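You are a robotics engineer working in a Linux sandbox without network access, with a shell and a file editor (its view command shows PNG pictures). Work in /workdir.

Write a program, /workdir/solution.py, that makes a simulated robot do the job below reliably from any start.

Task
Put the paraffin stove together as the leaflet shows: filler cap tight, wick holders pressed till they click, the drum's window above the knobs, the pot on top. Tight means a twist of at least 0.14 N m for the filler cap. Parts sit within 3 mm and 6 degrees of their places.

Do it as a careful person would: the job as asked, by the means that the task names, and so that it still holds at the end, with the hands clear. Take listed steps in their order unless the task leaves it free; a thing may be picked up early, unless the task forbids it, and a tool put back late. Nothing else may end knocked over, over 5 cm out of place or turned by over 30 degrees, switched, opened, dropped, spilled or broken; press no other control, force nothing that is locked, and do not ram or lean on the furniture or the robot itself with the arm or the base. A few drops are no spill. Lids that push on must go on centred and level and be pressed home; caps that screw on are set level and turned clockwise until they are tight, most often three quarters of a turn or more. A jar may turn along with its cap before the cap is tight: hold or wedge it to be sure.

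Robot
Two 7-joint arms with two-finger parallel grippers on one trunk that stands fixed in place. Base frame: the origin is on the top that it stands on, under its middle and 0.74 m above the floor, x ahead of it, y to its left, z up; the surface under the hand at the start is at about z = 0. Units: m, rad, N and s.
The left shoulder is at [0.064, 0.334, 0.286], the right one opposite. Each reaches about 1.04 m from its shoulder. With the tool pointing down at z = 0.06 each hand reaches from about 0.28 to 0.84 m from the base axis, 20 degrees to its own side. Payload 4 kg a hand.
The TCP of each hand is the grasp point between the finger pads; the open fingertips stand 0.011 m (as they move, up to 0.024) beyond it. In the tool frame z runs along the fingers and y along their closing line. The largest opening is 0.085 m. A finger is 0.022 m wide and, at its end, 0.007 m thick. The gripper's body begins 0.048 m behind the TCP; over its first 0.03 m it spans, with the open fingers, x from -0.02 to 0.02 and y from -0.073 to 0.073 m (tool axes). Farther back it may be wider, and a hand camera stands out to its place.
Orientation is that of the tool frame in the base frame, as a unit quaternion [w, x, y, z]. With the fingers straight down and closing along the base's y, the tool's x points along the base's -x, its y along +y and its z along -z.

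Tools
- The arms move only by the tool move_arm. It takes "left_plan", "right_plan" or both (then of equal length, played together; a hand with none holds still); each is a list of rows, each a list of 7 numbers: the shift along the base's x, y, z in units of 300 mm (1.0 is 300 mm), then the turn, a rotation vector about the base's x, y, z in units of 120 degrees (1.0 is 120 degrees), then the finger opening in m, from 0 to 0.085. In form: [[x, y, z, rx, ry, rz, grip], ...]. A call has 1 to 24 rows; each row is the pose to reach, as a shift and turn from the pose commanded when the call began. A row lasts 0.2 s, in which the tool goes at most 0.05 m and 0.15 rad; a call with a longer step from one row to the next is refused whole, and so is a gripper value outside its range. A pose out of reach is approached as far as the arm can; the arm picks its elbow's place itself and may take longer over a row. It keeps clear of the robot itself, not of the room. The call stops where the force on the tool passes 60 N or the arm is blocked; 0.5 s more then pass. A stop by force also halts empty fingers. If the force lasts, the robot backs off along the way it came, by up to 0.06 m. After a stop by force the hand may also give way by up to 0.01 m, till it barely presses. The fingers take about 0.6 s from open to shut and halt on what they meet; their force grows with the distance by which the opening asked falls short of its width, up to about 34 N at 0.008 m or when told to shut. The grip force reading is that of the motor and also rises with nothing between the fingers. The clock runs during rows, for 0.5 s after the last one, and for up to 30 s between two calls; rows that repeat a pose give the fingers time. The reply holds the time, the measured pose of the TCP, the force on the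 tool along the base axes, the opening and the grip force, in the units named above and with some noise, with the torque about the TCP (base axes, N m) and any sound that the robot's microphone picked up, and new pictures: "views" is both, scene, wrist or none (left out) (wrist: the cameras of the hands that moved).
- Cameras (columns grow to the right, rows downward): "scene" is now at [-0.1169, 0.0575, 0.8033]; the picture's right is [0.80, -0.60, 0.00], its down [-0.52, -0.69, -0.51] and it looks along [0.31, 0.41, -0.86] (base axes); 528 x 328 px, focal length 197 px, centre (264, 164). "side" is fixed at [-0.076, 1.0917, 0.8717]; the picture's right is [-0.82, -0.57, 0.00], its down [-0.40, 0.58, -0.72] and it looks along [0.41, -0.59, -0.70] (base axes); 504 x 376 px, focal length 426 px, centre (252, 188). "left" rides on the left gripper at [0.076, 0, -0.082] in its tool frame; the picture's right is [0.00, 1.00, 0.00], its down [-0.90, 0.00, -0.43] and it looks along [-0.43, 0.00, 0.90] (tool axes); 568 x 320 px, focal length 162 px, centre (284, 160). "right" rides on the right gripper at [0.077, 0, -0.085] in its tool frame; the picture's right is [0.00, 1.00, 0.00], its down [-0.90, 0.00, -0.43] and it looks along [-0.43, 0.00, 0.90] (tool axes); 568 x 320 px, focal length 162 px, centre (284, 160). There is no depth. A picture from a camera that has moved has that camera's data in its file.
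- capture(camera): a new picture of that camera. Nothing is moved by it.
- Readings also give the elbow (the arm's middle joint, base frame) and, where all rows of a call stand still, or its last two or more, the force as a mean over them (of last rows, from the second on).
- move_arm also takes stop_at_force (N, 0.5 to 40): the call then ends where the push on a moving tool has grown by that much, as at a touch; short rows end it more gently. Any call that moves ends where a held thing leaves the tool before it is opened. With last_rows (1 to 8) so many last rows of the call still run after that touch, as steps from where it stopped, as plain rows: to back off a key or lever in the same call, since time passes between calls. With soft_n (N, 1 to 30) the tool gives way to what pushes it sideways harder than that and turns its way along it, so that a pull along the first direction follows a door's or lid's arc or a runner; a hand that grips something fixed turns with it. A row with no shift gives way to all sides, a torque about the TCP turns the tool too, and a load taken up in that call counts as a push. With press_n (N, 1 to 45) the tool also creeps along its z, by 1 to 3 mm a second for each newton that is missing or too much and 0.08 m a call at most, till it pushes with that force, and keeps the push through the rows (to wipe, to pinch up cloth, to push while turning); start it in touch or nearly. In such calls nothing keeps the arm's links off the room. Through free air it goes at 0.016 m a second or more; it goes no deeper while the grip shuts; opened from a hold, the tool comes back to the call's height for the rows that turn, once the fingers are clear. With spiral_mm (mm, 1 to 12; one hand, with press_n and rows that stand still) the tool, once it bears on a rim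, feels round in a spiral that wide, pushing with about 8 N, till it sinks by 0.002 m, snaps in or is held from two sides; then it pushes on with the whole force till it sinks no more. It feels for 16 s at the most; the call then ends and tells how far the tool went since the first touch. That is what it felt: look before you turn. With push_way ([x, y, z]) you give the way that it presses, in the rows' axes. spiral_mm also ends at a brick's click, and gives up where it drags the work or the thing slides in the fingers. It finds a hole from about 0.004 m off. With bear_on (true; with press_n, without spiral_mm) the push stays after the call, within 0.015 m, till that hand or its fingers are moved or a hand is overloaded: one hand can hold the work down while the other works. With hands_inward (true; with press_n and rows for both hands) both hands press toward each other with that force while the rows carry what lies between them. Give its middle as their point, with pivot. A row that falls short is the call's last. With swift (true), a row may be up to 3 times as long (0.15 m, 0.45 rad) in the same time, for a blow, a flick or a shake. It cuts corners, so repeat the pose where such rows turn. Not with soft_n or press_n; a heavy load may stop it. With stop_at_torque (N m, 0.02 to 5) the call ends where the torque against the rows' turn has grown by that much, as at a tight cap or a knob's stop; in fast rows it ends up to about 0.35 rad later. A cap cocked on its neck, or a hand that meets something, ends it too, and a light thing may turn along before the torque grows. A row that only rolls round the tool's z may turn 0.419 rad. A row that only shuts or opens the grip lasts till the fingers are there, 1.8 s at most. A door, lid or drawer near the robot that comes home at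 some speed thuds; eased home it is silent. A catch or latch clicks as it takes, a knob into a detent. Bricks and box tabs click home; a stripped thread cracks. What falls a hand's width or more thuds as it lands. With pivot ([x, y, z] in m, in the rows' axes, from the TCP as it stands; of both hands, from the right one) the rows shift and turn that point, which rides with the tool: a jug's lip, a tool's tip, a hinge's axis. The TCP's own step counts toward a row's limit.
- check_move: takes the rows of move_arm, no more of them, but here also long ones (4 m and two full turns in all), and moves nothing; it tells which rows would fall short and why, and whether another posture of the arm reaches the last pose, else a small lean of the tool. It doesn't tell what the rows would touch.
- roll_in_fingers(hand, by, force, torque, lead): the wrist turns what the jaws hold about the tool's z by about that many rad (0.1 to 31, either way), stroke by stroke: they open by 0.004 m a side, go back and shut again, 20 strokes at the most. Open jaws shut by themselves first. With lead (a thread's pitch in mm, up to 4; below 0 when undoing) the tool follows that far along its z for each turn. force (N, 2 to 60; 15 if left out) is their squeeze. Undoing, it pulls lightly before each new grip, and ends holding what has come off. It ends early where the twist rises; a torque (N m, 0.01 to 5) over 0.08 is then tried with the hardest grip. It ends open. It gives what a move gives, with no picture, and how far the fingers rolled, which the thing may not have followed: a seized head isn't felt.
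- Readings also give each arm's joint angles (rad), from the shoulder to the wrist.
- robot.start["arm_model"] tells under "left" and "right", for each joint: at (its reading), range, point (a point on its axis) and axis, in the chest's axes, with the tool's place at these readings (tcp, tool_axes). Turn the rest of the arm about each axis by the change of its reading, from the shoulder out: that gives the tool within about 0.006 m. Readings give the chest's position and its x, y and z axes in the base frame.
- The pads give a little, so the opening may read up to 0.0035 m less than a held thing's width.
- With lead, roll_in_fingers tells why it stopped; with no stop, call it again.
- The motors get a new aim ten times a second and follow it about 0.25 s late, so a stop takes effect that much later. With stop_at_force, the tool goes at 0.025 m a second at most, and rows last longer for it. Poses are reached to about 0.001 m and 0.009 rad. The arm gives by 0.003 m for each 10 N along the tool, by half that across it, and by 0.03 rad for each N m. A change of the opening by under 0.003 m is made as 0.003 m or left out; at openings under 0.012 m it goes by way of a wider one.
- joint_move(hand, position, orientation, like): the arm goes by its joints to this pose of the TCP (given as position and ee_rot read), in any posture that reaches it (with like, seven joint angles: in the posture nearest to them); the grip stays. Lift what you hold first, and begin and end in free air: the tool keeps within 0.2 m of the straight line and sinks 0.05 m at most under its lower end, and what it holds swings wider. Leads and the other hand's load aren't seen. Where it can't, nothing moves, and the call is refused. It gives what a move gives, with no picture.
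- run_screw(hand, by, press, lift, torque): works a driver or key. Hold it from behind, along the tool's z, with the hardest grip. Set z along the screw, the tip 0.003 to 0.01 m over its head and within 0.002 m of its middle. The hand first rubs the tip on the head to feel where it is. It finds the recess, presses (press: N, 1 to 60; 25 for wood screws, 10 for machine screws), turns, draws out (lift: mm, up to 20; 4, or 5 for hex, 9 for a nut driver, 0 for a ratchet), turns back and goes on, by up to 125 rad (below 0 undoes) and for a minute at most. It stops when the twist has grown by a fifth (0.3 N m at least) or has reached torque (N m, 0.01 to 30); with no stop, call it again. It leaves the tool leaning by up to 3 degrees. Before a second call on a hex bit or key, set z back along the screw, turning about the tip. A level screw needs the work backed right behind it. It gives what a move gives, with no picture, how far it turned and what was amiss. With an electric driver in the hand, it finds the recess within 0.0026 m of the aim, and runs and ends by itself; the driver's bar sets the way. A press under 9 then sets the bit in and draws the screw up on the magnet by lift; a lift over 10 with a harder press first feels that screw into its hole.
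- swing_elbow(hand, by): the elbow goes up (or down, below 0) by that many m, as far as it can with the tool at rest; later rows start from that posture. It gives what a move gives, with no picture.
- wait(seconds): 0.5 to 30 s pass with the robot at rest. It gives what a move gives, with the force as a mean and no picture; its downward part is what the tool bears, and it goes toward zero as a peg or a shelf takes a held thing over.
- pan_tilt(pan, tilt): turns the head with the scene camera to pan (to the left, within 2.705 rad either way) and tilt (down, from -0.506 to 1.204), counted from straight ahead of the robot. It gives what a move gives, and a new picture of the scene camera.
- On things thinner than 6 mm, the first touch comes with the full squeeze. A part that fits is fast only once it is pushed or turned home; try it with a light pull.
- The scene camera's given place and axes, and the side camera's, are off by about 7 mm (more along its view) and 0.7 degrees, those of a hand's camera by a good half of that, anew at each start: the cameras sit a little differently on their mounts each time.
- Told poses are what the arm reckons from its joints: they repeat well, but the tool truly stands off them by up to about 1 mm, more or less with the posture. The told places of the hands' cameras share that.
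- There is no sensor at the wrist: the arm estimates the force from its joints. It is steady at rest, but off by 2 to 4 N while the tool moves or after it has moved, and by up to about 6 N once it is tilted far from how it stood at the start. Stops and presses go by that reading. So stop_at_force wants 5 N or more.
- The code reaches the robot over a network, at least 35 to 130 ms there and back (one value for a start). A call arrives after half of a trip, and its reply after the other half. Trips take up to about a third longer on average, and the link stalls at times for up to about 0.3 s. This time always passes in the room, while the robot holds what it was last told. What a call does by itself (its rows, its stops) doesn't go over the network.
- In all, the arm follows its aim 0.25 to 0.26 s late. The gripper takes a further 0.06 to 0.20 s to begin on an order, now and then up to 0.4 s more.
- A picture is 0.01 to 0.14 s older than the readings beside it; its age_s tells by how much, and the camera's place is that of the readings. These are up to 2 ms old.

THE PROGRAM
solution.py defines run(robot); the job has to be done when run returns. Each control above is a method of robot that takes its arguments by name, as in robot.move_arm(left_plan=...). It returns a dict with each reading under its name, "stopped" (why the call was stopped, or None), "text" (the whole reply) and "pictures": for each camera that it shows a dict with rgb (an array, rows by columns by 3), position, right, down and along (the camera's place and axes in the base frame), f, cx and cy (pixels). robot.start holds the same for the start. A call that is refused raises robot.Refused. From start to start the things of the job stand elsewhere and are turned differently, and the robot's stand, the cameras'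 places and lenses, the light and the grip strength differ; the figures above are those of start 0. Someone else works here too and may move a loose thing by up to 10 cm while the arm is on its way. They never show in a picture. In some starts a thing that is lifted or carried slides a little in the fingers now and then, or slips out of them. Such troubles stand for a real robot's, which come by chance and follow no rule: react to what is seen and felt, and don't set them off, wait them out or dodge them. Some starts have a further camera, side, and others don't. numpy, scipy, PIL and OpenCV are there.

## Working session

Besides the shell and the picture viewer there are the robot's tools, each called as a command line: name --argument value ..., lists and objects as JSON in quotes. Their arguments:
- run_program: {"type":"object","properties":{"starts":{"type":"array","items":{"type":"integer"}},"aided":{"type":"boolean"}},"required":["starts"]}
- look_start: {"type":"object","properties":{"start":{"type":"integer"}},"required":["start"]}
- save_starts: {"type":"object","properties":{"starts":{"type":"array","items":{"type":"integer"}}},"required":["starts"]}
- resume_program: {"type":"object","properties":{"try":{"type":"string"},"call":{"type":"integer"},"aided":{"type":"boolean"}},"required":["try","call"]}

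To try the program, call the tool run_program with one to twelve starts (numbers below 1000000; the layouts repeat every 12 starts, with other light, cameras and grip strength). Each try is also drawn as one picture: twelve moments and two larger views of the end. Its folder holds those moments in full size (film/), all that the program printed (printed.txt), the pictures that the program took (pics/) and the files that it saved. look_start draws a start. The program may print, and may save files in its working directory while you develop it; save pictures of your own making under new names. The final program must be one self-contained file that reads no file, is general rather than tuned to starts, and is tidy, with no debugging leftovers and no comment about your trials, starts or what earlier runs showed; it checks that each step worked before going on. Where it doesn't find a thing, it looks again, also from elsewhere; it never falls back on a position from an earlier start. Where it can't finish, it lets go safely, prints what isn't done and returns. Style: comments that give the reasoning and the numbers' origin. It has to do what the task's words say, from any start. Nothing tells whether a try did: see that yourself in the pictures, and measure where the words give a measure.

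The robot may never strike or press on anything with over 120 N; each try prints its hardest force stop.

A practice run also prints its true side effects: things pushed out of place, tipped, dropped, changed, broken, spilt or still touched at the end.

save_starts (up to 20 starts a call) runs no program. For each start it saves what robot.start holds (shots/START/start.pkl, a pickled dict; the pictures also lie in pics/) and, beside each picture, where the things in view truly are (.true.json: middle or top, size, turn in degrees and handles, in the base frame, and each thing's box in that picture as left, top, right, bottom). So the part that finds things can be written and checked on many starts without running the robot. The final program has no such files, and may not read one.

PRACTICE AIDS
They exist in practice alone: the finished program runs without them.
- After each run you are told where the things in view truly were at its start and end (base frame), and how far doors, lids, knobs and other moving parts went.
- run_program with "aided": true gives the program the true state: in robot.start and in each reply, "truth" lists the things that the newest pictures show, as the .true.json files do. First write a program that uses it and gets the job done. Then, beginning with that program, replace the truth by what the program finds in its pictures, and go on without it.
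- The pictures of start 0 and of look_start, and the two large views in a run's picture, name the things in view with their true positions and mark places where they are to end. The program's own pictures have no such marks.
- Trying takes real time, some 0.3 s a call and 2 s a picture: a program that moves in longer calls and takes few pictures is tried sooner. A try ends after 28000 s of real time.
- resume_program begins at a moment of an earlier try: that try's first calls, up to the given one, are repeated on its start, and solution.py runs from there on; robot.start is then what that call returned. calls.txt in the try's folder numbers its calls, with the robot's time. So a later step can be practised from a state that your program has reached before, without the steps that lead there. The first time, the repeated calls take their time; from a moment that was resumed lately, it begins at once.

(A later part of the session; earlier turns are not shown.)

```bash
cd /workdir && sed -n 268,300p src/c_job.py; cat src/d_dev.py; cat lg.sh build.sh
```

```text
                choice = planner()
                cost, hand, grasp = choice[:3]
                log("plan", part.kind, hand.name, round(float(cost), 1), "lean", round(np.degrees(np.arccos(-grasp[2, 2]))), quiet=cost < 6)  #DEV
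                if cost > 45:
                    raise Trouble(f"neither hand can get at the {part.kind}")
                self.use(hand)
                self.room.go(hand, raised(part.pose @ grasp, HOVER), grip.opening)
                stage, free = 0, hand.reaches(part.pose @ grasp)
            elif stage < 2:
                hand.shift(raised(part.pose @ grasp, (HOVER, 0.036)[stage]))
            else:
                free = hand.lower(part.pose @ grasp) < 0.003
            base = part.parent or part      # what is fixed to the tank is measured with it
            before, kept = part.pose, base.pose
            seen = self.track(base, hand.view())
            moved = norm(part.place - before[:3, 3])
            if seen and free and stage == 2 and moved < 0.004:
                base.pose = kept        # measured from above it is surer than from between the fingers
                return choice
            crowded = self.room.cost(hand, part.pose @ grasp, grip.opening, HOVER) > cost + 12
            if seen and free and not crowded and moved < (0.0025 if stage else 0.005):
                stage += 1
                continue
            if stage:
                hand.shift(raised(hand.pose, before[2, 3] + grasp[2, 3] + HOVER - hand.pose[2, 3]))
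            if not seen:
                self.seek(base)
            elif not free and moved < 0.004:
                self.room.failures.append((hand.name, before @ grasp))
            if part.kind == "drum" and (moved > 0.012 or not seen):
                self.find_window(part, yaw_of(part.pose) - np.pi / 2)
            if moved > 0.01 or crowded or not (seen and free):
                choice = None


# ---------------------------------------------------------------- DEV ONLY
import pickle, time, os
DEV = dict(t=0, truth=[], n=0, ims=[], t0=time.time(), calls=0)
np.set_printoptions(suppress=True, linewidth=200, legacy="1.25")
def log(*a, quiet=False):
    s = "%6.1f c%d " % (DEV["t"], DEV["calls"]) + " ".join(map(str, a))
    open("log.txt", "a").write(("~" if quiet else " ") + s + "\n")
class Spy:
    def __init__(s, r): s.r, s.start, s.Refused = r, r.start, r.Refused
    def __getattr__(s, name):
        def f(**k):
            DEV["calls"] += 1
            rep = getattr(s.r, name)(**k)
            DEV["t"] = rep.get("time", DEV["t"])
            open("replies.txt", "a").write("== c%d %s %s\n%s\n" % (DEV["calls"], name, {a: b for a, b in k.items() if "plan" not in a}, rep["text"]))
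            if rep.get("truth"): DEV["truth"] = rep["truth"]
            if rep.get("heard"): log("HEARD", rep["heard"], quiet="press_n" in k and rep["heard"] in ("snap", ["snap"]))
            if name == "check_move" and "in reach" not in rep["text"]: log("CHECK", rep["text"][:300].replace("\n", "; "))
            return rep
        return f
def log_move(h, goal, options):
    r = h.reply; e = 1000 * (h.pose - goal)[:3, 3]
    odd = bool(r["stopped"]) and not options or (not options and norm(e) > 3)
    log("move", h.name[0], np.round(h.pose[:3, 3], 3), "err", np.round(e, 1), "F", r[h.name + "_contact_force"], "gap", h.gap, "q", np.round(h.joints, 1), "dq %.2f" % np.abs(wrap(h.joints - h.posture(h.pose)[2])).max(), options or "", (r["stopped"] or "")[:150], quiet=not odd)
def truth_error(t):
    c = apply(t.pose, np.array([0.033, -0.0066, 0.039]) if t.kind == "tank" else t.shape.height / 2 * UP)
    L = [x for x in DEV["truth"] if x["name"].endswith(t.kind)]
    if not L: return ""
    x = min(L, key=lambda x: norm(c - x["centre"]))
    DEV["x"] = x
    return "T%s" % np.round(1000 * (c - x["centre"]), 1) + (" yaw %.1f" % np.degrees(wrap(yaw_of(t.pose) - rad(x["yaw"]), PERIOD[t.kind])) if t.kind in PERIOD else "") + (" tilt %s" % x["tilt"] if x["tilt"] else "")
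def truth_size(t):
    if not truth_error(t): return 0
    c = apply(t.pose, np.array([0.033, -0.0066, 0.039]) if t.kind == "tank" else t.shape.height / 2 * UP)
    return max(1000 * norm(c - DEV["x"]["centre"]), DEV["x"]["tilt"] / 1.5)
def truth_local(t):
    return "L%s" % np.round(1000 * apply(inv(t.parent.pose), np.array(DEV["x"]["centre"])), 1) if truth_error(t) else ""
def truth_yaw(t):
    return "yaw %s z %s" % (DEV["x"]["yaw"], DEV["x"]["foot_top_z"][0]) if truth_error(t) else ""
def show(view, group, things, tag):
    DEV["n"] += 1; s = 2
    im = cv2.resize(np.clip(255 * (view.rgb / 255) ** 0.85, 0, 255).astype(np.uint8)[:, :, ::-1], None, fx=s, fy=s, interpolation=cv2.INTER_CUBIC)
    e = Edges(view, group, things, spacing=3)
    if len(e.points):
        o, g = e.match(2.5)
        for u, a, b in zip(e.pixels, o, g):
            cv2.circle(im, tuple(np.round(((u + 0.5) * s - 0.5) * 16).astype(int)), 12, (0, 0, 255) if abs(a) < 0.9 and b > 7 else (255, 0, 255), -1, cv2.LINE_AA, 4)
    os.makedirs("o", exist_ok=True)
    name = "o/%03d_%s" % (DEV["n"], tag.replace(" ", ""))
    cv2.imwrite(name + ".jpg", im); log("pic", name, quiet=True)
    pickle.dump(dict(rgb=view.rgb.astype(np.float16), f=view.f, centre=view.centre, base=view.base, mount=view.hand.mount, open=view.open > 0.5, gap=view.hand.gap,
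        things=[(t.kind, t.pose, "hand" if isinstance(t.parent, Hand) else t.parent and "tank", t in group) for t in things], truth=DEV["truth"]), open(name + ".pkl", "wb"))
def show_map(job):
    h = job.room.heights; im = cv2.applyColorMap((h / 0.3 * 255).astype(np.uint8), cv2.COLORMAP_VIRIDIS); im = cv2.resize(im, None, fx=3, fy=3, interpolation=0)
    for t in job.things:
        for x, y, _, r, _, _ in t.shape.solids:
            p = (apply(t.pose, np.array([x, y, 0])) - job.room.CORNER) / 0.01 * 3; cv2.circle(im, (int(p[1]), int(p[0])), int(r * 300), (0, 0, 255), 1)
    cv2.imwrite("map.png", im[::-1, ::-1])
def dev_end(job):
    log("END real %.0f s, cpu %.0f s" % (time.time() - DEV["t0"], time.process_time()))
#!/bin/bash
# lg.sh run-number [grep -v pattern]
f=$(ls -d /workdir/runs/*_start$1 | tail -1)/log.txt
grep -v '^~' $f | grep -vE "${2:-XXXX}" | sed -E 's/ +/ /g; s/\[ /[/g; s/ \]/]/g; s/\[-?0\. -?0\. -?0\.\] \[-?0\. -?0\. -?0\.\]/same/' | cut -c1-170
#!/bin/bash
# build.sh dev | final
cd /workdir
if [ "$1" = dev ]; then cat src/a_vision.py src/b_arm.py src/c_job.py src/d_dev.py > solution.py
else cat src/a_vision.py src/b_arm.py src/c_job.py | grep -v '#DEV$' > solution.py; fi
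python3 -m py_compile solution.py && wc -l solution.py
```

```bash
cd /workdir && cat src/a_vision.py
```

```text
"""Puts the paraffin stove together in the leaflet's order.

Every thing has a model of its edges.  A hand's camera fits these models to
its pictures: on the trays, in the fingers and on the stove.  A planner picks
the hand, turn and lean that reach a part and its seat without touching
anything else.  Units are m, rad and N; poses are 4 x 4 matrices.
"""
from contextlib import suppress

import cv2
import numpy as np
from scipy.ndimage import distance_transform_edt
from scipy.optimize import least_squares
from scipy.spatial.transform import Rotation

UP = np.array([0.0, 0.0, 1.0])
rad = np.radians
norm = np.linalg.norm


class Trouble(Exception):
    """A step did not work; the text says what was seen or felt."""


# ---------------------------------------------------------------- poses

def pose(place=(0, 0, 0), turn=(0, 0, 0)):
    """The pose at a place, turned by a rotation vector."""
    T = np.eye(4)
    T[:3, :3] = cv2.Rodrigues(np.array(turn, float))[0]
    T[:3, 3] = place
    return T


def upright(place, yaw=0.0):
    return pose(place, (0, 0, yaw))


def inv(T):
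    return np.linalg.inv(T)


def apply(T, points):
    return points @ T[:3, :3].T + T[:3, 3]


def yaw_of(T):
    return np.arctan2(T[1, 0] - T[0, 1], T[0, 0] + T[1, 1])


def tilt_of(T):
    return np.arccos(np.clip(T[2, 2], -1, 1))


def turn_of(T):
    return Rotation.from_matrix(T[:3, :3]).as_rotvec()


def wrap(angle, period=2 * np.pi):
    return (angle + period / 2) % period - period / 2


def radial(angle):
    angle = np.asarray(angle, float)
    return np.stack([np.cos(angle), np.sin(angle), 0 * angle], -1)


def unit(v):
    return v / np.maximum(norm(v, axis=-1, keepdims=True), 1e-12)


def best_of(options):
    """That one of the tuples whose first item is the greatest."""
    return max(options, key=lambda option: option[0])


def grid(*axes):
    return np.stack(np.meshgrid(*axes, indexing="ij"), -1).reshape(-1, len(axes))


def span(half, step):
    n = int(round(half / step))
    return np.arange(-n, n + 1) * step


# ---------------------------------------------------------------- shapes

# An edge's contrast: weights on (red, green, blue) whose sum is larger inside
# the edge than outside.  ANY is for edges whose sign depends on the light.
ANY = np.zeros(3)
LIGHT = np.array([0.58, 0.58, 0.58])
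WHITE = np.array([0.3, 0.3, 0.9])
BRASS = np.array([1.0, 0.0, -0.6])      # against enamel, even in a highlight
NO_BLUE = np.array([0.3, 0.0, -1.1])    # brass against tray and table
TEAL = np.array([-1.2, 0.3, 0.3])
FRAME = np.array([0.8, 0.0, -1.2])      # brass against cream; blind to the panes' edges beside it
PANE = np.array([-1.0, -0.3, 0.7])      # dark against brass; blind to the frame's edge


class Shape:
    """The edges and the bulk of a thing, in its own frame (origin at its foot).

    lathes: turned bodies as (x, y, bore, outline's contrast, [(r, z), ...]),
        the outer profile from the foot up.
    rings: level circles that show as edges, (x, y, r, z, contrast).
    lines: other edges, (points, outward directions, contrast, test); the test
        tells from the direction to the eye where a point shows.
    """

    def __init__(self, lathes, rings, lines=(), bulk=()):
        self.lathes, self.rings, self.lines = lathes, rings, lines
        solids = list(bulk)
        for x, y, bore, _, profile in lathes:
            for (r0, z0), (r1, z1) in zip(profile, profile[1:]):
                n = 1 + int(abs(r1 - r0) / 0.003)
                r, z = np.linspace(r0, r1, n + 1), np.linspace(z0, z1, n + 1)
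                solids += [(x, y, bore, min(r[i:i + 2]), z[i], z[i + 1]) for i in range(n) if z1 > z0]
        self.solids = np.array(solids)      # upright tubes: x, y, inner r, outer r, foot, top
        self.radius = (norm(self.solids[:, :2], axis=1) + self.solids[:, 3]).max()
        self.height = self.solids[:, 5].max()

    def edges(self, eye, step):
        """Rows of (point, tangent, outward direction, contrast) as seen from the eye."""
        rows = [np.zeros((0, 12))]

        def add(point, tangent, out, contrast):
            rows.append(np.hstack(np.broadcast_arrays(point, tangent, out, contrast)))

        def circle(r):
            n = max(16, int(2 * np.pi * r / step))
            return radial(np.arange(n) * 2 * np.pi / n)

        for x, y, r, z, contrast in self.rings:
            out = circle(r)
            add([x, y, z] + r * out, np.cross(UP, out), out, contrast)
        for x, y, _, contrast, profile in self.lathes:
            if contrast is None:
                continue
            e = eye - [x, y, 0]
            below = (0.0, -1.0)
            for (r0, z0), (r1, z1) in zip(profile, profile[1:]):
                face = (z1 - z0, r0 - r1)   # the band's normal: outward and upward parts
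                # A corner of the profile is outline where one of its two faces looks at the eye.
                out = circle(r0)
                front = [nr * (out @ e - r0) + nz * (e[2] - z0) > 0 for nr, nz in (below, face)]
                out = out[front[0] != front[1]]
                add([x, y, z0] + r0 * out, np.cross(UP, out), out, contrast)
                below = face
                # The band itself is outline along the two lines where the view grazes it.
                cosine = (r0 - face[1] / max(face[0], 1e-9) * (e[2] - z0)) / max(norm(e[:2]), 1e-9)
                n = int((z1 - z0) / step + 0.5)
                if abs(cosine) < 0.9 and n:
                    t = (np.arange(n)[:, None] + 0.5) / n
                    for out in radial(np.arctan2(e[1], e[0]) + np.arccos(cosine) * np.array([-1, 1])):
                        along = (r1 - r0) * out + (z1 - z0) * UP
                        add([x, y, z0] + r0 * out + t * along, unit(along), out, contrast)
        for points, out, contrast, test in self.lines:
            keep = test(unit(eye - points), points, out) & (np.arange(len(points)) % max(1, round(step / 0.001)) == 0)
            add(points[keep], unit(np.gradient(points, axis=0))[keep], out[keep], contrast)
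        return np.vstack(rows)

    def hides(self, points, eye):
        """Which of the points have some of this body between them and the eye."""
        x, y, inner, outer, foot, top = self.solids.T[:, :, None]
        ray = eye - points
        rise = np.where(np.abs(ray[:, 2]) < 1e-6, 1e-6, ray[:, 2])
        ends = (foot + 3e-4 - points[:, 2]) / rise, (top - 3e-4 - points[:, 2]) / rise
        t0, t1 = np.maximum(np.minimum(*ends), 0), np.minimum(np.maximum(*ends), 1)
        px, py = points[:, 0] - x, points[:, 1] - y
        nearest = -(px * ray[:, 0] + py * ray[:, 1]) / np.maximum((ray[:, :2] ** 2).sum(1), 1e-12)
        r0, r1, least = (np.hypot(px + t * ray[:, 0], py + t * ray[:, 1])
                         for t in (t0, t1, np.clip(nearest, t0, np.maximum(t0, t1))))
        return ((t1 > t0) & (least < outer - 3e-4) & (np.maximum(r0, r1) > inner + 3e-4)).any(0)

    def distance(self, points):
        """How far the points (of any array shape) lie outside this body."""
        best = np.full(points.shape[:-1], np.inf)
        for x, y, inner, outer, foot, top in self.solids:
            r = np.hypot(points[..., 0] - x, points[..., 1] - y)
            side = np.maximum(r - outer, inner - r) if inner else r - outer
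            level = np.maximum(points[..., 2] - top, foot - points[..., 2])
            outside = np.hypot(np.maximum(side, 0), np.maximum(level, 0))
            best = np.minimum(best, outside + np.minimum(np.maximum(side, level), 0))
        return best


def stretch(a, b):
    """Points a millimetre apart from a to b."""
    return np.linspace(a, b, int(norm(np.subtract(b, a)) / 0.001) + 2)


# All sizes below were measured on close pictures of the things.
TUBES = 0.037 * radial(rad([90, 210, 330]))
NECK = np.array([0.126, 0.0, 0.0])
TRAY_FLOOR = 0.006


def tank_shape(x0=-0.091, x1=0.157, half=0.0867, corner=0.035, top=0.0473):
    """Origin under the middle of the brass ring, x toward the filler neck, knobs at -y."""
    centres = np.array([[x1 - corner, half - corner, top], [x0 + corner, half - corner, top],
                        [x0 + corner, corner - half, top], [x1 - corner, corner - half, top]])
    points, outs = [], []
    for i, centre in enumerate(centres):
        arc = radial(rad(90 * i + np.linspace(1, 89, 46)))
        side = stretch(centre, centres[(i + 1) % 4])
        outs += [arc, np.tile(radial(rad(90 * i + 90)), (len(side), 1))]
        points += [centre + corner * arc, side + corner * outs[-1]]
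    # The top's border is a sharp edge only where the wall under it faces away.
    border = (np.vstack(points), np.vstack(outs), TEAL, lambda eye, _, out: (eye * out).sum(1) < -0.05)
    lathes = [(x, y, 0, None, [(0.010, 0.05), (0.010, 0.078)]) for x, y, _ in TUBES]
    lathes += [(0, 0, 0.062, None, [(0.0645, 0.05), (0.0645, 0.0605)]),
               (NECK[0], 0, 0, None, [(0.016, 0.05), (0.016, 0.0604), (0.010, 0.0604), (0.010, 0.072)])]
    rings = [(0, 0, 0.0645, 0.0605, BRASS), (0, 0, 0.062, 0.0605, -BRASS),
             (NECK[0], 0, 0.010, 0.072, BRASS), (NECK[0], 0, 0.016, 0.0604, BRASS)]
    rings += [(x, y, 0.010, 0.078, BRASS) for x, y, _ in TUBES]
    bulk = [(x, y, 0, corner, 0, top) for x, y, _ in centres]
    bulk += [(x, 0, 0, half, 0, top) for x in (x0 + half, x1 - half)]
    return Shape(lathes, rings, [border], bulk)


def drum_shape():
    """The window lies at -y: a brass frame round two dark panes, as (from, to, foot, top) on the wall."""
    def on_wall(a, b):
        s, z = stretch(a, b).T
        return 0.070 * radial(s / 0.070 - np.pi / 2) + z[:, None] * UP

    def in_sight(eye, points, _):
        return (eye * unit(points * [1, 1, 0])).sum(1) > 0.2

    lines = []
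    for left, right, low, high, contrast in ((-0.0255, 0.0255, 0.0294, 0.0695, FRAME),
                                             (-0.0212, -0.0015, 0.0336, 0.0651, PANE),
                                             (0.0015, 0.0212, 0.0336, 0.0651, PANE)):
        for sign, s, z in ((-1, left, low), (1, right, high)):
            side, level = on_wall((s, low), (s, high)), on_wall((left, z), (right, z))
            lines += [(side, sign * unit(np.cross(UP, side)), contrast, in_sight),
                      (level, np.tile(sign * UP, (len(level), 1)), contrast, in_sight)]
    return Shape([(0, 0, 0.0665, ANY, [(0.070, 0), (0.070, 0.110)])],
                 [(0, 0, 0.070, 0.110, LIGHT), (0, 0, 0.0665, 0.110, -LIGHT), (0, 0, 0.0665, 0, ANY)], lines)


def grate_shape(half=0.0036, hub=0.0187, inner=0.0568):
    """A ring whose lip sinks into the drum, and six spokes, one of them along x."""
    lines = []
    for k in range(6):
        for sign in (-1, 1):
            out = sign * radial(rad(60 * k + 90))
            points = stretch(0.024 * radial(rad(60 * k)), 0.050 * radial(rad(60 * k))) + half * out + 0.022 * UP
            lines.append((points, np.tile(out, (len(points), 1)), ANY, lambda eye, *_: eye[:, 2] > 0))
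    spokes = [(*(r * radial(rad(60 * k)))[:2], 0, half + 0.0005, 0.012, 0.022)
              for k in range(6) for r in np.arange(0.022, inner, 0.007)]
    return Shape([(0, 0, inner, None, [(0.064, 0), (0.064, 0.009), (0.072, 0.009), (0.072, 0.022)])],
                 [(0, 0, r, 0.022, ANY) for r in (0.072, inner, hub)],
                 lines, [(0, 0, 0, hub, 0.012, 0.022)] + spokes)


SHAPES = {
    "tank": tank_shape(),
    "wick holder": Shape(
        [(0, 0, 0.0117, NO_BLUE, [(0.0204, 0), (0.0204, 0.0048), (0.016, 0.007), (0.016, 0.030)]),
         (0, 0, 0.0117, None, [(0.0151, 0.030), (0.0151, 0.036)])],
        [(0, 0, 0.0151, 0.036, WHITE), (0, 0, 0.0117, 0.036, -WHITE)]),
    "filler cap": Shape(
        [(0, 0, 0, NO_BLUE, [(0.0164, 0), (0.0164, 0.0177), (0.0143, 0.021)])],
        [(0, 0, 0.0143, 0.021, ANY)]),
    "flame cap": Shape(
        [(0, 0, 0, ANY, [(0.0205, 0), (0.0205, 0.0543)])],
        [(0, 0, 0.0205, 0.0543, ANY), (0, 0, 0.0205, 0.046, -WHITE), (0, 0, 0.0205, 0.015, WHITE)]),   # a matt sleeve
    "drum": drum_shape(),
    "grate": grate_shape(),
    "pot": Shape(
        [(0, 0, 0, ANY, [(0.0274, 0), (0.0365, 0.0143), (0.0388, 0.0335), (0.0342, 0.0538),
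                         (0.0257, 0.0698), (0.0269, 0.0921)]),
         (0, 0, 0, None, [(0.0089, 0.0921), (0.0089, 0.108)])],
        [(0, 0, 0.0269, 0.0921, ANY), (0, 0, 0.0089, 0.108, ANY)]),
}
# A material that a thing must show on a circle (r, z); the edges of tank and drum are proof enough.
MARKS = {"wick holder": ("brass", 0.0185, 0.005), "filler cap": ("brass", 0.008, 0.021),
         "flame cap": ("grey", 0.012, 0.055), "grate": ("dark", 0.0645, 0.022), "pot": ("dark", 0.018, 0.092)}
# After what turn about its axis a thing looks the same; 0 for any.
PERIOD = {"tank": 2 * np.pi, "drum": 2 * np.pi, "grate": np.pi / 3}


def finger_tip(gap):
    """How far the fingertips stand beyond the TCP: they swing on links of 0.057 m."""
    return np.sqrt(0.057 ** 2 - (gap / 2 - 0.005) ** 2) - 0.032


def finger_boxes(gap):
    """The fingers and the palm as boxes (low corner, high corner) in the tool frame."""
    y, tip = gap / 2, finger_tip(gap)
    one = [((-0.011, y, tip - 0.038), (0.011, y + 0.008, tip)),
           ((-0.0135, y, tip - 0.06), (0.0135, y + 0.026, tip - 0.036)),
           ((-0.02, min(y, 0.02), -0.10), (0.02, max(y + 0.033, 0.064), tip - 0.048))]
    other = [((a[0], -b[1], a[2]), (b[0], -a[1], b[2])) for a, b in one]
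    return np.array(one + other + [((-0.0375, -0.043, -0.13), (0.0375, 0.043, -0.066))])


class Thing:
    """A thing in the room.  It stands free, or rides on a parent: a hand or the tank."""

    def __init__(self, kind, local, parent=None):
        self.kind, self.shape, self.local, self.parent = kind, SHAPES[kind], local, parent

    @property
    def pose(self):
        return self.local if self.parent is None else self.parent.pose @ self.local

    @pose.setter
    def pose(self, T):
        self.local = T if self.parent is None else inv(self.parent.pose) @ T

    @property
    def place(self):
        return self.pose[:3, 3]

    def attach(self, parent):
        T = self.pose
        self.parent = parent
        self.pose = T


# ---------------------------------------------------------------- pictures

# Least and most red/green, blue/green and green.  Ratios ignore light and
# shade; the bounds leave room for a colour cast of about 6 %.
MATERIALS = {
    "table": ((0.68, 0.72, 35), (0.92, 0.97, 256)),
    "tray": ((0.98, 0.64, 35), (1.2, 0.88, 256)),
    "teal": ((0.0, 0.7, 25), (0.66, 1.2, 256)),
    "brass": ((0.9, 0.0, 20), (2.5, 0.62, 257)),
    "grey": ((0.84, 0.87, 20), (1.08, 1.2, 257)),
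    "dark": ((0.8, 0.87, 10), (1.1, 1.25, 140)),
}


def told_pose(picture):
    T = np.eye(4)
    T[:3] = np.array([picture[k] for k in ("right", "down", "along", "position")]).T
    T[:3, :3] = Rotation.from_matrix(T[:3, :3]).as_matrix()
    return T


def sample(image, pixels):
    """The image's values at pixel positions of any array shape; zero outside."""
< truncated lines 346-401 >
...e frame."""

    def __init__(self, view, group, things, spacing=2.0):
        rows = []
        for thing in group:
            T = thing.pose
            eye = apply(inv(T), view.eye)
            e = thing.shape.edges(eye, spacing * norm(eye - thing.shape.height * UP) / view.f)
            rows.append(np.hstack([apply(T, e[:, :3]), e[:, 3:6] @ T[:3, :3].T, e[:, 6:9] @ T[:3, :3].T, e[:, 9:]]))
        rows = np.vstack(rows)
        rows = rows[view.shows(rows[:, :3], things)]
        self.view, self.points, self.contrast = view, rows[:, :3], rows[:, 9:]
        self.pixels = view.project(self.points)
        self.along = unit(view.project(self.points + 1e-4 * rows[:, 3:6]) - self.pixels)
        across = self.along[:, ::-1] * [1, -1]
        outward = view.project(self.points + 1e-4 * rows[:, 6:9]) - self.pixels
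        self.across = across * np.sign((outward * across).sum(1, keepdims=True) + 1e-12)

    def strength(self, step):
        """A colour step (inside less outside; edge points first) in the sense expected."""
        contrast = self.contrast.reshape((len(step),) + (1,) * (step.ndim - 2) + (3,))
        return np.where(contrast.any(-1), (step * contrast).sum(-1), norm(step, axis=-1))

    def score(self, motions):
        """For each motion of the things, how many points then lie on a fitting edge."""
        moved = np.einsum("mij,nj->nmi", motions[:, :3, :3], self.points) + motions[:, :3, 3]
        pixels = self.view.project(moved)
        across, along = (sample(self.view.rgb, pixels - d[:, None]) - sample(self.view.rgb, pixels + d[:, None])
                         for d in (self.across, self.along))
        fits = np.clip((self.strength(across) - norm(along, axis=-1)) / 30, 0, 1)
        return (fits * sample(self.view.open, pixels)).sum(0)

    def match(self, reach):
        """For each point, how many pixels outward the picture's edge lies, and how strong it is."""
        t = span(reach + 1, 0.5)
        line = self.pixels[:, None] + self.across[:, None] * t[:, None]
        profile = sum(sample(self.view.rgb, line + k * self.along[:, None]) for k in (-1, 0, 1)) / 3
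        g, t = self.strength(profile[:, :-2] - profile[:, 2:]), t[2:-2]
        a, b, c = g[:, :-2], g[:, 1:-1], g[:, 2:]
        rank = np.where((b >= a) & (b > c), b * np.exp(-(t / reach) ** 2), 0)
        best = np.arange(len(g)), rank.argmax(1)
        a, b, c = a[best], b[best], c[best]
        return t[best[1]] + 0.25 * (a - c) / np.minimum(a - 2 * b + c, -1e-6), np.where(rank[best] > 0, b, 0)


def riders(thing, things):
    """The thing and what rides on it, but for the burners once the drum keeps them in the dark."""
    group = [t for t in things if t.parent is thing]
    dark = ("wick holder", "flame cap") if any(t.kind == "drum" for t in group) else ()
    return [thing] + [t for t in group if t.kind not in dark]


def search(thing, things, views, moves, frame=None):
    """Applies the small move (shift and turn in a frame, or its own) that fits best; returns its score."""
    frame = thing.pose if frame is None else frame
    motions = frame @ np.array([pose(m[:3], m[3:]) for m in moves]) @ inv(frame)
    score = np.zeros(len(moves))
    for view in views:
        edges = Edges(view, riders(thing, things), things, spacing=4.0)
        if len(edges.points):
            score += edges.score(motions)
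    thing.pose = motions[score.argmax()] @ thing.pose
    return score.max()


def fit(thing, things, views, slack, hand=None, reaches=(3, 2, 1.5, 1.5)):
    """Moves the thing, with what rides on it, till its edges lie on those in the views.

    slack: how far it is expected to be off, as shift and turn in its own frame (0: fixed).
    With a hand, the mount of that hand's camera is fitted too.
    """
    sigma = np.r_[slack, [0.008] * 3 + [0.012] * 3 if hand else [0] * 6]
    free = np.flatnonzero(sigma)
    first, mount, x = thing.pose, hand and hand.mount, np.zeros(12)

    def put(x):
        thing.pose = first @ pose(x[:3], x[3:6])
        if hand:
            hand.mount = mount @ pose(x[6:9], x[9:])

    for reach in reaches:
        found = [e for e in (Edges(v, riders(thing, things), things) for v in views) if len(e.points)]
        if not found:
            break
        own = [apply(inv(thing.pose), e.points) for e in found]
        offset, strength = np.hstack([e.match(reach) for e in found])

        def shifts(x):
            put(x)
            return np.hstack([((e.view.project(apply(thing.pose, p)) - e.pixels) * e.across).sum(1)
                              for e, p in zip(found, own)])

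        J = np.array([shifts(x + 1e-5 * np.eye(12)[i]) / 1e-5 for i in free]).T
        step = np.zeros(len(free))
        for _ in range(6):      # Gauss-Newton with Cauchy weights, so that wrong matches count little
            w = np.clip((strength - 4) / 20, 0, 1) / (1 + ((offset - J @ step) / (0.3 * reach)) ** 2)
            step = np.linalg.solve(J.T * w @ J + np.diag(sigma[free] ** -2.0),
                                   J.T * w @ offset - x[free] / sigma[free] ** 2)
        x[free] += step
        put(x)


def support(group, things, views):
    """The share of the group's visible edge points that lie on an edge; few points count less."""
    good = total = 0
    for view in views:
        edges = Edges(view, group, things)
        if len(edges.points):
            offset, strength = edges.match(2.5)
            good, total = good + np.sum((np.abs(offset) < 0.9) & (strength > 7)), total + len(offset)
    return good / max(total, 40)


def share(material, points, things, views):
    """The share of the points in sight that have the material's colour (None if none is in sight)."""
    values = []
    for view in views:
        values += list(sample(view.colour(material), view.project(points[view.shows(points, things)])))
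    return np.mean(values) if values else None


def ring_votes(thing, things, views, near, reach, cell=0.002):
    """Places within reach of `near` where the upright thing's rings show, the likeliest first.

    Each picture is laid flat at a ring's height; there, edges vote for the
    middles that they run round.
    """
    axis = span(reach + 0.08, cell)
    plane = (grid(axis, axis, [0.0]) + [near[0], near[1], thing.place[2]]).reshape(len(axis), len(axis), 3)
    rings = {}
    for rider in riders(thing, things):
        for x, y, r, z, _ in rider.shape.rings:
            centre = apply(inv(thing.pose) @ rider.pose, np.array([x, y, z]))
            if norm(centre[:2]) < 0.004 and z > 0:
                rings.setdefault(centre[2], []).append(r)
    votes, seen = 0, 0.3
    for z, radii in rings.items():
        x, y = np.meshgrid(*[span(max(radii) + cell, cell)] * 2, indexing="ij")
        band = sum(np.maximum(1 - np.abs(np.hypot(x, y) - r) / cell, 0) / r for r in radii)
        band, angle = (band / band.sum()).astype(np.float32), 2 * np.arctan2(y, x).astype(np.float32)
        for view in views:
            pixels = view.project(plane + z * UP)
            flat, shown = sample(view.rgb, pixels), sample(view.open, pixels)
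            gx, gy = cv2.Sobel(flat, -1, 0, 1), cv2.Sobel(flat, -1, 1, 0)
            xx, yy, xy = ((a * b) @ np.ones(3, np.float32) for a, b in ((gx, gx), (gy, gy), (gx, gy)))
            weight = shown / (xx + yy + 60 ** 2)
            votes = votes + (cv2.filter2D((xx - yy) * weight, -1, band * np.cos(angle))
                             + cv2.filter2D(2 * xy * weight, -1, band * np.sin(angle)))
            seen = seen + cv2.filter2D(shown, -1, band)
    votes = votes / seen * (norm(plane[..., :2] - near[:2], axis=-1) < reach)
    peaks = (votes == cv2.dilate(votes, np.ones((9, 9)))) & (votes > 0.12)
    return plane[peaks][np.argsort(-votes[peaks])]


def overlaps(thing, things):
    """Whether the thing's middle lies where another thing stands."""
    middle = apply(thing.pose, thing.shape.height / 2 * UP) * [1, 1, 0]
    for other in things:
        if other is not thing and other.parent is None:
            solids = other.shape.solids
            feet = apply(other.pose, np.c_[solids[:, :2], solids[:, 4:].mean(1)]) * [1, 1, 0]
            if (norm(feet - middle, axis=1) < solids[:, 3] + 0.008).any():
                return True
    return False


def plausible(thing, things, views, least):
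    """Whether the views show the thing where it is thought to be, by its edges and its colour."""
    material, r, z = MARKS.get(thing.kind, (None, 0, 0))
    points = apply(thing.pose, r * radial(np.arange(24) * np.pi / 12) + (z + 0.001) * UP)
    colour = share(material, points, things, views) if material else None
    return (colour is None or colour > 0.35) and support(riders(thing, things), things, views) > least


def read_window(drum, things, views):
    """Turns the drum's model to where its window shows as a dark patch on the wall; tells if it does.

    If it doesn't, the window is supposed in the middle of the wall's unseen part.
    """
    angles = rad(np.arange(0, 360, 2))
    outward = radial(angles) @ drum.pose[:3, :3].T
    dark, seen = np.zeros(180), np.zeros(180)
    for view in views:
        # Each spot is compared with the bare wall above it, which has the same light.
        points = [apply(drum.pose, 0.0705 * radial(angles) + z * UP) for z in (0.084, 0.042, 0.049, 0.056)]
        wall, *greens = sample(view.rgb, view.project(np.array(points)))[..., 1] + 1
        for spots, green in zip(points[1:], greens):
            shown = view.shows(spots, things) & view.shows(points[0], things)
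            shown &= (unit(view.eye - spots) * outward).sum(1) > 0.2
            dark, seen = dark + shown * np.clip((0.85 - green / wall) / 0.2, 0, 1), seen + shown
    # The panes span 34 degrees; cream wall has to show beside them.
    apart = np.abs(wrap(angles[:, None] - angles))
    template = (apart < rad(15)) / 15 - ((apart > rad(23)) & (apart < rad(35))) / 12
    score = template @ ((2 * dark - seen) / np.maximum(seen, 1))
    found = score.max() > 1.2
    if not found:
        score = np.cos(apart) @ (seen == 0)
    drum.pose = drum.pose @ upright((0, 0, 0), angles[score.argmax()] + np.pi / 2)
    if found:
        search(drum, things, views, grid(*[[0]] * 5, span(rad(10), rad(1))))
        fit(drum, things, views, [0.002, 0.002, 0, 0, 0, 0.05])
    return found


def settle(thing, things, views, turn=0.0, sink=0.0):
    """Fits a standing thing that is up to 0.01 m, and up to `turn`, off its supposed pose."""
    step = 0.9 * min(norm(v.eye - thing.place) for v in views) / views[0].f      # about a pixel
    shifts = grid(*[span(0.01, max(step, 0.001))] * 2, [0], [0], [0], [0])
    search(thing, things, views, shifts)
    if turn and thing.kind in ("tank", "grate"):
        first, options = thing.pose, []
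        for yaw in span(turn, rad(20)):     # which edges show, and how they run, changes with the turn
            thing.pose = first @ upright((0, 0, 0), yaw)
            score = search(thing, things, views, grid(*[[0]] * 5, span(min(turn, rad(10.5)), rad(1.5))))
            options.append((score, thing.pose))
        thing.pose = best_of(options)[1]
        search(thing, things, views, shifts)
    fit(thing, things, views, [0.004, 0.004, sink, 0, 0, 0.03 * (thing.kind in PERIOD)])


def stand(thing, things, views):
    """Sets a free thing on the tray's floor or on the table, whichever shows round it; tells if one does."""
    ring = thing.place * [1, 1, 0] + (thing.shape.radius + 0.01) * radial(np.arange(36) * np.pi / 18)
    tray, table = (share(m, ring, things, views) or 0 for m in ("tray", "table"))
    thing.pose = upright([*thing.place[:2], 0.0 if table > tray else TRAY_FLOOR], yaw_of(thing.pose))
    return tray + table > 0.3


def find(thing, things, views, near, reach, sink=0.0):
    """Looks for an upright thing within reach of a place.  Leaves its pose as it was if it fails."""
    before = thing.pose
    thing.pose = upright([*before[:2, 3], 0.0 if thing.kind == "tank" else TRAY_FLOOR], yaw_of(before))
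    for place in ring_votes(thing, things, views, near, reach)[:15]:
        thing.pose = upright(place, yaw_of(before))
        if overlaps(thing, things) or thing.kind != "tank" and not stand(thing, things, views):
            continue
        settle(thing, things, views, PERIOD.get(thing.kind, 0) / 2, sink)
        # Off the plain trays there are patterns, which fit up to half of any model's edges by chance.
        least = 0.5 if thing.kind == "tank" or thing.place[2] > TRAY_FLOOR / 2 else 0.6
        if plausible(thing, things, views, least) and not overlaps(thing, things):
            return True
    thing.pose = before
    return False


def follow(thing, things, views):
    """Measures a standing thing anew; tells if it still shows.  It is moved by 0.1 m at most."""
    before, kept = thing.pose, support(riders(thing, things), things, views)
    fit(thing, things, views, [0.0015, 0.0015, 0, 0, 0, 0.01 * (thing.kind in PERIOD)])
    if plausible(thing, things, views, max(0.65, kept - 0.1)):
        return True
    settle(thing, things, views, rad(4))
    if plausible(thing, things, views, max(0.45, kept + 0.15)):
        return True
    thing.pose = before     # a poor view is no reason to change a good measure
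    return plausible(thing, things, views, 0.33) or find(thing, things, views, thing.place, 0.13)


def follow_held(part, things, view, pads):
    """Measures how a held part sits between the pads (a pose): it mostly stays, may slide down, and seldom turns.

    Each of these is tried in turn till one fits well; the rarer it is, the more it has to gain.
    """
    kept = part.pose
    options = [(support([part], things, [view]) + 0.12, kept)]
    slides = grid([0], [0], np.arange(-0.02, 0.004, 0.0005), [0], [0], [0])
    turns = grid(span(0.009, 0.0015), [0], span(0.012, 0.0015), [0], span(0.3, 0.05), [0])
    for moves, frame, doubt, good in ((np.zeros((1, 6)), kept, 0, 1), (slides, kept, 0.03, 0.8), (turns, pads, 0.15, 0.65)):
        if best_of(options)[0] < good:
            part.pose = kept
            search(part, things, [view], moves, frame)
            fit(part, things, [view], [0.002] * 3 + [0.06, 0.06, 0.02 * (part.kind in PERIOD)])
            options.append((support([part], things, [view]) - doubt, part.pose))
    part.pose = best_of(options)[1]
    DEV["options"] = options  #DEV


def colour_peaks(material, height, size, views, count):
    """The middles of the largest patches of a material, of about that size, on a level plane."""
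    x, y = np.arange(-0.3, 1.2, 0.01), np.arange(-1.1, 1.1, 0.01)
    plane = grid(x, y, [height]).reshape(len(x), len(y), 3)
    hits = sum(sample(v.colour(material), v.project(plane)) for v in views)
    seen = sum(sample(v.open, v.project(plane)) for v in views)
    cover = cv2.GaussianBlur(hits / (seen + 0.5), (0, 0), size / 0.03)
    peaks = (cover == cv2.dilate(cover, np.ones((25, 25)))) & (cover > 0.1)
    return plane[peaks][np.argsort(-cover[peaks])][:count]
```

run_program --starts '[4,7,8,2,11,12]' --aided true

```text
start 4: the program ran to its end; ended at 330 s after 173 calls; force stops 0; side effects: none; picture: runs/019_start4/film.png
truly, at the start (base frame, m): stove tank middle [0.51, 0.004, 0.039], turned 169.0 degrees; flame cap middle [0.294, 0.035, 0.034], turned -179.0 degrees; flame cap middle [0.224, 0.034, 0.034], turned -179.0 degrees; flame cap middle [0.155, 0.032, 0.034], turned -179.0 degrees; stove drum middle [0.884, -0.12, 0.061], turned -143.0 degrees; pot grate middle [0.814, 0.038, 0.017], turned 167.0 degrees; stone dizi pot middle [0.185, -0.067, 0.06], turned -179.0 degrees; wick holder middle [0.293, 0.11, 0.024], turned -179.0 degrees; wick holder middle [0.223, 0.108, 0.024], turned -179.0 degrees; wick holder middle [0.153, 0.107, 0.024], turned -179.0 degrees; filler cap middle [0.096, 0.071, 0.017], turned -179.0 degrees; stove leaflet middle [0.41, -0.328, 0.133], turned -180.0 degrees; right stove tray middle [0.202, -0.022, 0.007], turned -179.0 degrees
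truly, at the end (base frame, m): stove tank middle [0.531, 0.065, 0.039], turned 167.0 degrees; flame cap middle [0.294, 0.035, 0.034], turned -179.0 degrees; flame cap middle [0.224, 0.034, 0.034], turned -179.0 degrees; flame cap middle [0.155, 0.032, 0.034], turned -179.0 degrees; stove drum middle [0.884, -0.12, 0.061], turned -143.0 degrees; pot grate middle [0.814, 0.038, 0.017], turned 167.0 degrees; stone dizi pot middle [0.185, -0.067, 0.06], turned -179.0 degrees; wick holder middle [0.293, 0.11, 0.024], turned -179.0 degrees; wick holder middle [0.553, 0.014, 0.068], turned -163.0 degrees; wick holder middle [0.597, 0.061, 0.068], turned -113.0 degrees; filler cap middle [0.096, 0.071, 0.017], turned -179.0 degrees
Stopped: the wick holder was not found. Not done: wick holder, filler cap, flame cap, flame cap, flame cap, drum, grate, pot

start 7: the program ran to its end; ended at 190 s after 98 calls; force stops 0; side effects: none; picture: runs/019_start7/film.png
truly, at the start (base frame, m): stove tank middle [0.242, 0.008, 0.039], turned -63.0 degrees; flame cap middle [0.269, -0.23, 0.034], turned -94.0 degrees; flame cap middle [0.264, -0.3, 0.034], turned -94.0 degrees; flame cap middle [0.259, -0.369, 0.034], turned -94.0 degrees; stove drum middle [0.351, 0.409, 0.061], turned -36.0 degrees; pot grate middle [0.221, 0.295, 0.017], turned -86.0 degrees; stone dizi pot middle [0.361, -0.349, 0.06], turned -94.0 degrees; wick holder middle [0.194, -0.225, 0.024], turned -94.0 degrees; wick holder middle [0.189, -0.294, 0.024], turned -94.0 degrees; wick holder middle [0.184, -0.364, 0.024], turned -94.0 degrees; filler cap middle [0.215, -0.424, 0.017], turned -94.0 degrees; stove leaflet middle [0.624, -0.072, 0.133], turned -90.0 degrees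; right stove tray middle [0.317, -0.327, 0.007], turned -94.0 degrees; yellow t-shirt middle [0.151, -0.609, 0.033], its own corners (two of the hem, then the upper outer ends) [[0.087, -0.604, 0.001], [0.125, -0.614, 0.001], [0.176, -0.702, 0.001], [0.101, -0.53, 0.001]], the middle of its top edge [0.248, -0.625, 0.002], 22% lying open
truly, at the end (base frame, m): stove tank middle [0.242, 0.008, 0.039], turned -63.0 degrees; flame cap middle [0.269, -0.23, 0.034], turned -94.0 degrees; flame cap middle [0.264, -0.3, 0.034], turned -94.0 degrees; flame cap middle [0.259, -0.369, 0.034], turned -94.0 degrees; stove drum middle [0.351, 0.409, 0.061], turned -36.0 degrees; pot grate middle [0.221, 0.295, 0.017], turned -86.0 degrees; stone dizi pot middle [0.361, -0.349, 0.06], turned -94.0 degrees; wick holder middle [0.267, 0.058, 0.068], turned -97.0 degrees; wick holder middle [0.189, -0.294, 0.024], turned -94.0 degrees; wick holder middle [0.184, -0.364, 0.024], turned -94.0 degrees; filler cap middle [0.215, -0.424, 0.017], turned -94.0 degrees; yellow t-shirt middle [0.151, -0.609, 0.033], its own corners (two of the hem, then the upper outer ends) [[0.087, -0.604, 0.001], [0.125, -0.614, 0.001], [0.176, -0.702, 0.001], [0.101, -0.53, 0.001]], the middle of its top edge [0.248, -0.625, 0.002], 22% lying open
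Trying again: there is no free way for the left hand.
Trying again: there is no free way for the left hand.
Trying again: there is no free way for the left hand.
Trying again: there is no free way for the left hand.
Trying again: there is no free way for the left hand.
Trying again: there is no free way for the left hand.
Stopped: the wick holder could not be put in place. Not done: wick holder, wick holder, filler cap, flame cap, flame cap, flame cap, drum, grate, pot

start 8: the program ran to its end; ended at 539 s after 322 calls; force stops 0; side effects: none; picture: runs/019_start8/film.png
truly, at the start (base frame, m): stove tank middle [0.359, 0.449, 0.039], turned -83.0 degrees; flame cap middle [0.309, 0.223, 0.034], turned -96.0 degrees; flame cap middle [0.302, 0.154, 0.034], turned -96.0 degrees; flame cap middle [0.295, 0.084, 0.034], turned -96.0 degrees; stove drum middle [0.403, 0.867, 0.061], turned -28.0 degrees; pot grate middle [0.291, 0.737, 0.017], turned -78.0 degrees; stone dizi pot middle [0.397, 0.102, 0.06], turned -96.0 degrees; wick holder middle [0.234, 0.23, 0.024], turned -96.0 degrees; wick holder middle [0.227, 0.161, 0.024], turned -96.0 degrees; wick holder middle [0.22, 0.091, 0.024], turned -96.0 degrees; filler cap middle [0.25, 0.031, 0.017], turned -96.0 degrees; right stove tray middle [0.354, 0.125, 0.007], turned -96.0 degrees; yellow t-shirt middle [0.202, -0.159, 0.033], its own corners (two of the hem, then the upper outer ends) [[0.137, -0.154, 0.001], [0.175, -0.163, 0.001], [0.226, -0.252, 0.001], [0.152, -0.08, 0.001]], the middle of its top edge [0.298, -0.175, 0.002], 22% lying open; left stove tray middle [0.368, 0.806, 0.007], turned -78.0 degrees; stove leaflet middle [0.673, 0.355, 0.133], turned -89.0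 degrees
truly, at the end (base frame, m): stove tank middle [0.359, 0.449, 0.039], turned -82.0 degrees; flame cap middle [0.347, 0.449, 0.083], turned -47.0 degrees; flame cap middle [0.339, 0.511, 0.083], turned -27.0 degrees; flame cap middle [0.398, 0.487, 0.083], turned -27.0 degrees; stove drum middle [0.361, 0.484, 0.105], turned -81.0 degrees; pot grate middle [0.361, 0.484, 0.162], turned -82.0 degrees; stone dizi pot middle [0.36, 0.484, 0.227], turned -37.0 degrees; wick holder middle [0.348, 0.448, 0.068], turned -176.0 degrees; wick holder middle [0.398, 0.487, 0.068], turned -47.0 degrees; wick holder middle [0.339, 0.512, 0.068], turned 19.0 degrees; filler cap middle [0.378, 0.358, 0.073], turned 152.0 degrees; left stove tray middle [0.368, 0.806, 0.007], turned -78.0 degrees; folded red t-shirt middle [0.151, -0.54, 0.01], turned -91.0 degrees
The stove is together.

start 2: the program ran to its end; ended at 634 s after 390 calls; force stops 0; side effects: none; picture: runs/019_start2/film.png
truly, at the start (base frame, m): stove tank middle [0.266, 0.004, 0.039], turned -106.0 degrees; flame cap middle [0.273, -0.226, 0.034], turned -92.0 degrees; flame cap middle [0.27, -0.295, 0.034], turned -92.0 degrees; flame cap middle [0.268, -0.365, 0.034], turned -92.0 degrees; stove drum middle [0.378, 0.405, 0.061], turned -44.0 degrees; pot grate middle [0.232, 0.313, 0.017], turned -94.0 degrees; stone dizi pot middle [0.369, -0.341, 0.06], turned -92.0 degrees; wick holder middle [0.198, -0.223, 0.024], turned -92.0 degrees; wick holder middle [0.196, -0.293, 0.024], turned -92.0 degrees; wick holder middle [0.193, -0.362, 0.024], turned -92.0 degrees; filler cap middle [0.226, -0.421, 0.017], turned -92.0 degrees; stove leaflet middle [0.629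, -0.036, 0.133], turned -90.0 degrees; right stove tray middle [0.325, -0.32, 0.007], turned -92.0 degrees; yellow t-shirt middle [0.152, -0.609, 0.033], its own corners (two of the hem, then the upper outer ends) [[0.087, -0.604, 0.001], [0.125, -0.613, 0.001], [0.176, -0.702, 0.001], [0.102, -0.53, 0.001]], the middle of its top edge [0.248, -0.625, 0.002], 22% lying open
truly, at the end (base frame, m): stove tank middle [0.266, 0.004, 0.039], turned -106.0 degrees; flame cap middle [0.273, 0.069, 0.083], turned -78.0 degrees; flame cap middle [0.317, 0.022, 0.083], turned -68.0 degrees; flame cap middle [0.255, 0.008, 0.083], turned -137.0 degrees; stove drum middle [0.282, 0.033, 0.105], turned -105.0 degrees; pot grate middle [0.282, 0.033, 0.162], turned -105.0 degrees; stone dizi pot middle [0.282, 0.033, 0.227], turned -28.0 degrees; wick holder middle [0.318, 0.023, 0.068], turned -128.0 degrees; wick holder middle [0.274, 0.069, 0.068], turned -111.0 degrees; wick holder middle [0.256, 0.008, 0.068], turned 91.0 degrees; filler cap middle [0.247, -0.088, 0.073], turned 102.0 degrees; yellow t-shirt middle [0.152, -0.609, 0.033], its own corners (two of the hem, then the upper outer ends) [[0.087, -0.604, 0.001], [0.125, -0.613, 0.001], [0.176, -0.702, 0.001], [0.102, -0.53, 0.001]], the middle of its top edge [0.248, -0.625, 0.002], 22% lying open
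The stove is together.

start 11: the program ran to its end; ended at 510 s after 313 calls; force stops 0; side effects: none; picture: runs/019_start11/film.png
truly, at the start (base frame, m): stove tank middle [0.261, 0.121, 0.039], turned -82.0 degrees; flame cap middle [0.264, -0.136, 0.034], turned -96.0 degrees; flame cap middle [0.257, -0.205, 0.034], turned -96.0 degrees; flame cap middle [0.25, -0.274, 0.034], turned -96.0 degrees; stove drum middle [0.412, 0.484, 0.061], turned -46.0 degrees; pot grate middle [0.265, 0.395, 0.017], turned -96.0 degrees; stone dizi pot middle [0.352, -0.256, 0.06], turned -96.0 degrees; wick holder middle [0.189, -0.128, 0.024], turned -96.0 degrees; wick holder middle [0.182, -0.198, 0.024], turned -96.0 degrees; wick holder middle [0.175, -0.267, 0.024], turned -96.0 degrees; filler cap middle [0.205, -0.328, 0.017], turned -96.0 degrees; stove leaflet middle [0.614, 0.05, 0.133], turned -90.0 degrees; right stove tray middle [0.309, -0.233, 0.007], turned -96.0 degrees
truly, at the end (base frame, m): stove tank middle [0.261, 0.121, 0.039], turned -82.0 degrees; flame cap middle [0.25, 0.12, 0.083], turned -82.0 degrees; flame cap middle [0.24, 0.183, 0.083], turned -65.0 degrees; flame cap middle [0.299, 0.159, 0.083], turned -55.0 degrees; stove drum middle [0.263, 0.154, 0.105], turned -86.0 degrees; pot grate middle [0.265, 0.395, 0.017], turned -96.0 degrees; stone dizi pot middle [0.352, -0.256, 0.06], turned -96.0 degrees; wick holder middle [0.3, 0.159, 0.068], turned -49.0 degrees; wick holder middle [0.241, 0.183, 0.068], turned -118.0 degrees; wick holder middle [0.25, 0.12, 0.068], turned 175.0 degrees; filler cap middle [0.281, 0.03, 0.073], turned 81.0 degrees; left stove tray middle [0.359, 0.437, 0.007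], turned -96.0 degrees; yellow t-shirt middle [0.151, -0.509, 0.033], its own corners (two of the hem, then the upper outer ends) [[0.087, -0.504, 0.001], [0.125, -0.514, 0.001], [0.176, -0.602, 0.001], [0.101, -0.43, 0.001]], the middle of its top edge [0.248, -0.525, 0.002], 22% lying open; folded red t-shirt middle [0.101, -0.89, 0.01], turned -91.0 degrees; right stove tray middle [0.309, -0.233, 0.007], turned -96.0 degrees
Trying again: the drum did not go home.
Trying again: the drum sits 1.1 mm and 4 degrees off.
Trying again: there is no free way for the left hand.
Trying again: there is no free way for the left hand.
Trying again: there is no free way for the left hand.
Trying again: there is no free way for the left hand.
Stopped: the drum could not be put in place. Not done: drum, grate, pot
While taking the left hand away: there is no free way for the left hand.

start 12: the program ran to its end; ended at 347 s after 183 calls; force stops 0; side effects: none; picture: runs/019_start12/film.png
truly, at the start (base frame, m): stove tank middle [0.342, 0.464, 0.039], turned -102.0 degrees; flame cap middle [0.311, 0.225, 0.034], turned -93.0 degrees; flame cap middle [0.307, 0.156, 0.034], turned -93.0 degrees; flame cap middle [0.303, 0.086, 0.034], turned -93.0 degrees; stove drum middle [0.426, 0.844, 0.061], turned -38.0 degrees; pot grate middle [0.291, 0.737, 0.017], turned -88.0 degrees; stone dizi pot middle [0.405, 0.108, 0.06], turned -93.0 degrees; wick holder middle [0.236, 0.229, 0.024], turned -93.0 degrees; wick holder middle [0.232, 0.16, 0.024], turned -93.0 degrees; wick holder middle [0.229, 0.09, 0.024], turned -93.0 degrees; filler cap middle [0.26, 0.031, 0.017], turned -93.0 degrees; stove leaflet middle [0.662, 0.355, 0.133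], turned -89.0 degrees; right stove tray middle [0.361, 0.129, 0.007], turned -93.0 degrees; yellow t-shirt middle [0.201, -0.159, 0.033], its own corners (two of the hem, then the upper outer ends) [[0.137, -0.154, 0.001], [0.175, -0.164, 0.001], [0.226, -0.252, 0.001], [0.151, -0.08, 0.001]], the middle of its top edge [0.298, -0.175, 0.002], 22% lying open; left stove tray middle [0.38, 0.79, 0.007], turned -88.0 degrees
truly, at the end (base frame, m): stove tank middle [0.342, 0.464, 0.039], turned -102.0 degrees; flame cap middle [0.311, 0.225, 0.034], turned -93.0 degrees; flame cap middle [0.307, 0.156, 0.034], turned -93.0 degrees; flame cap middle [0.303, 0.086, 0.034], turned -93.0 degrees; stove drum middle [0.426, 0.844, 0.061], turned -38.0 degrees; pot grate middle [0.291, 0.737, 0.017], turned -88.0 degrees; stone dizi pot middle [0.405, 0.108, 0.06], turned -93.0 degrees; wick holder middle [0.345, 0.53, 0.068], turned -5.0 degrees; wick holder middle [0.232, 0.16, 0.024], turned -93.0 degrees; wick holder middle [0.392, 0.487, 0.068], turned 23.0 degrees; filler cap middle [0.26, 0.031, 0.017], turned -93.0 degrees; left stove tray middle [0.38, 0.79, 0.007], turned -88.0 degrees; folded red t-shirt middle [0.151, -0.54, 0.01], turned -91.0 degrees
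Stopped: the wick holder was not found. Not done: wick holder, filler cap, flame cap, flame cap, flame cap, drum, grate, pot
```

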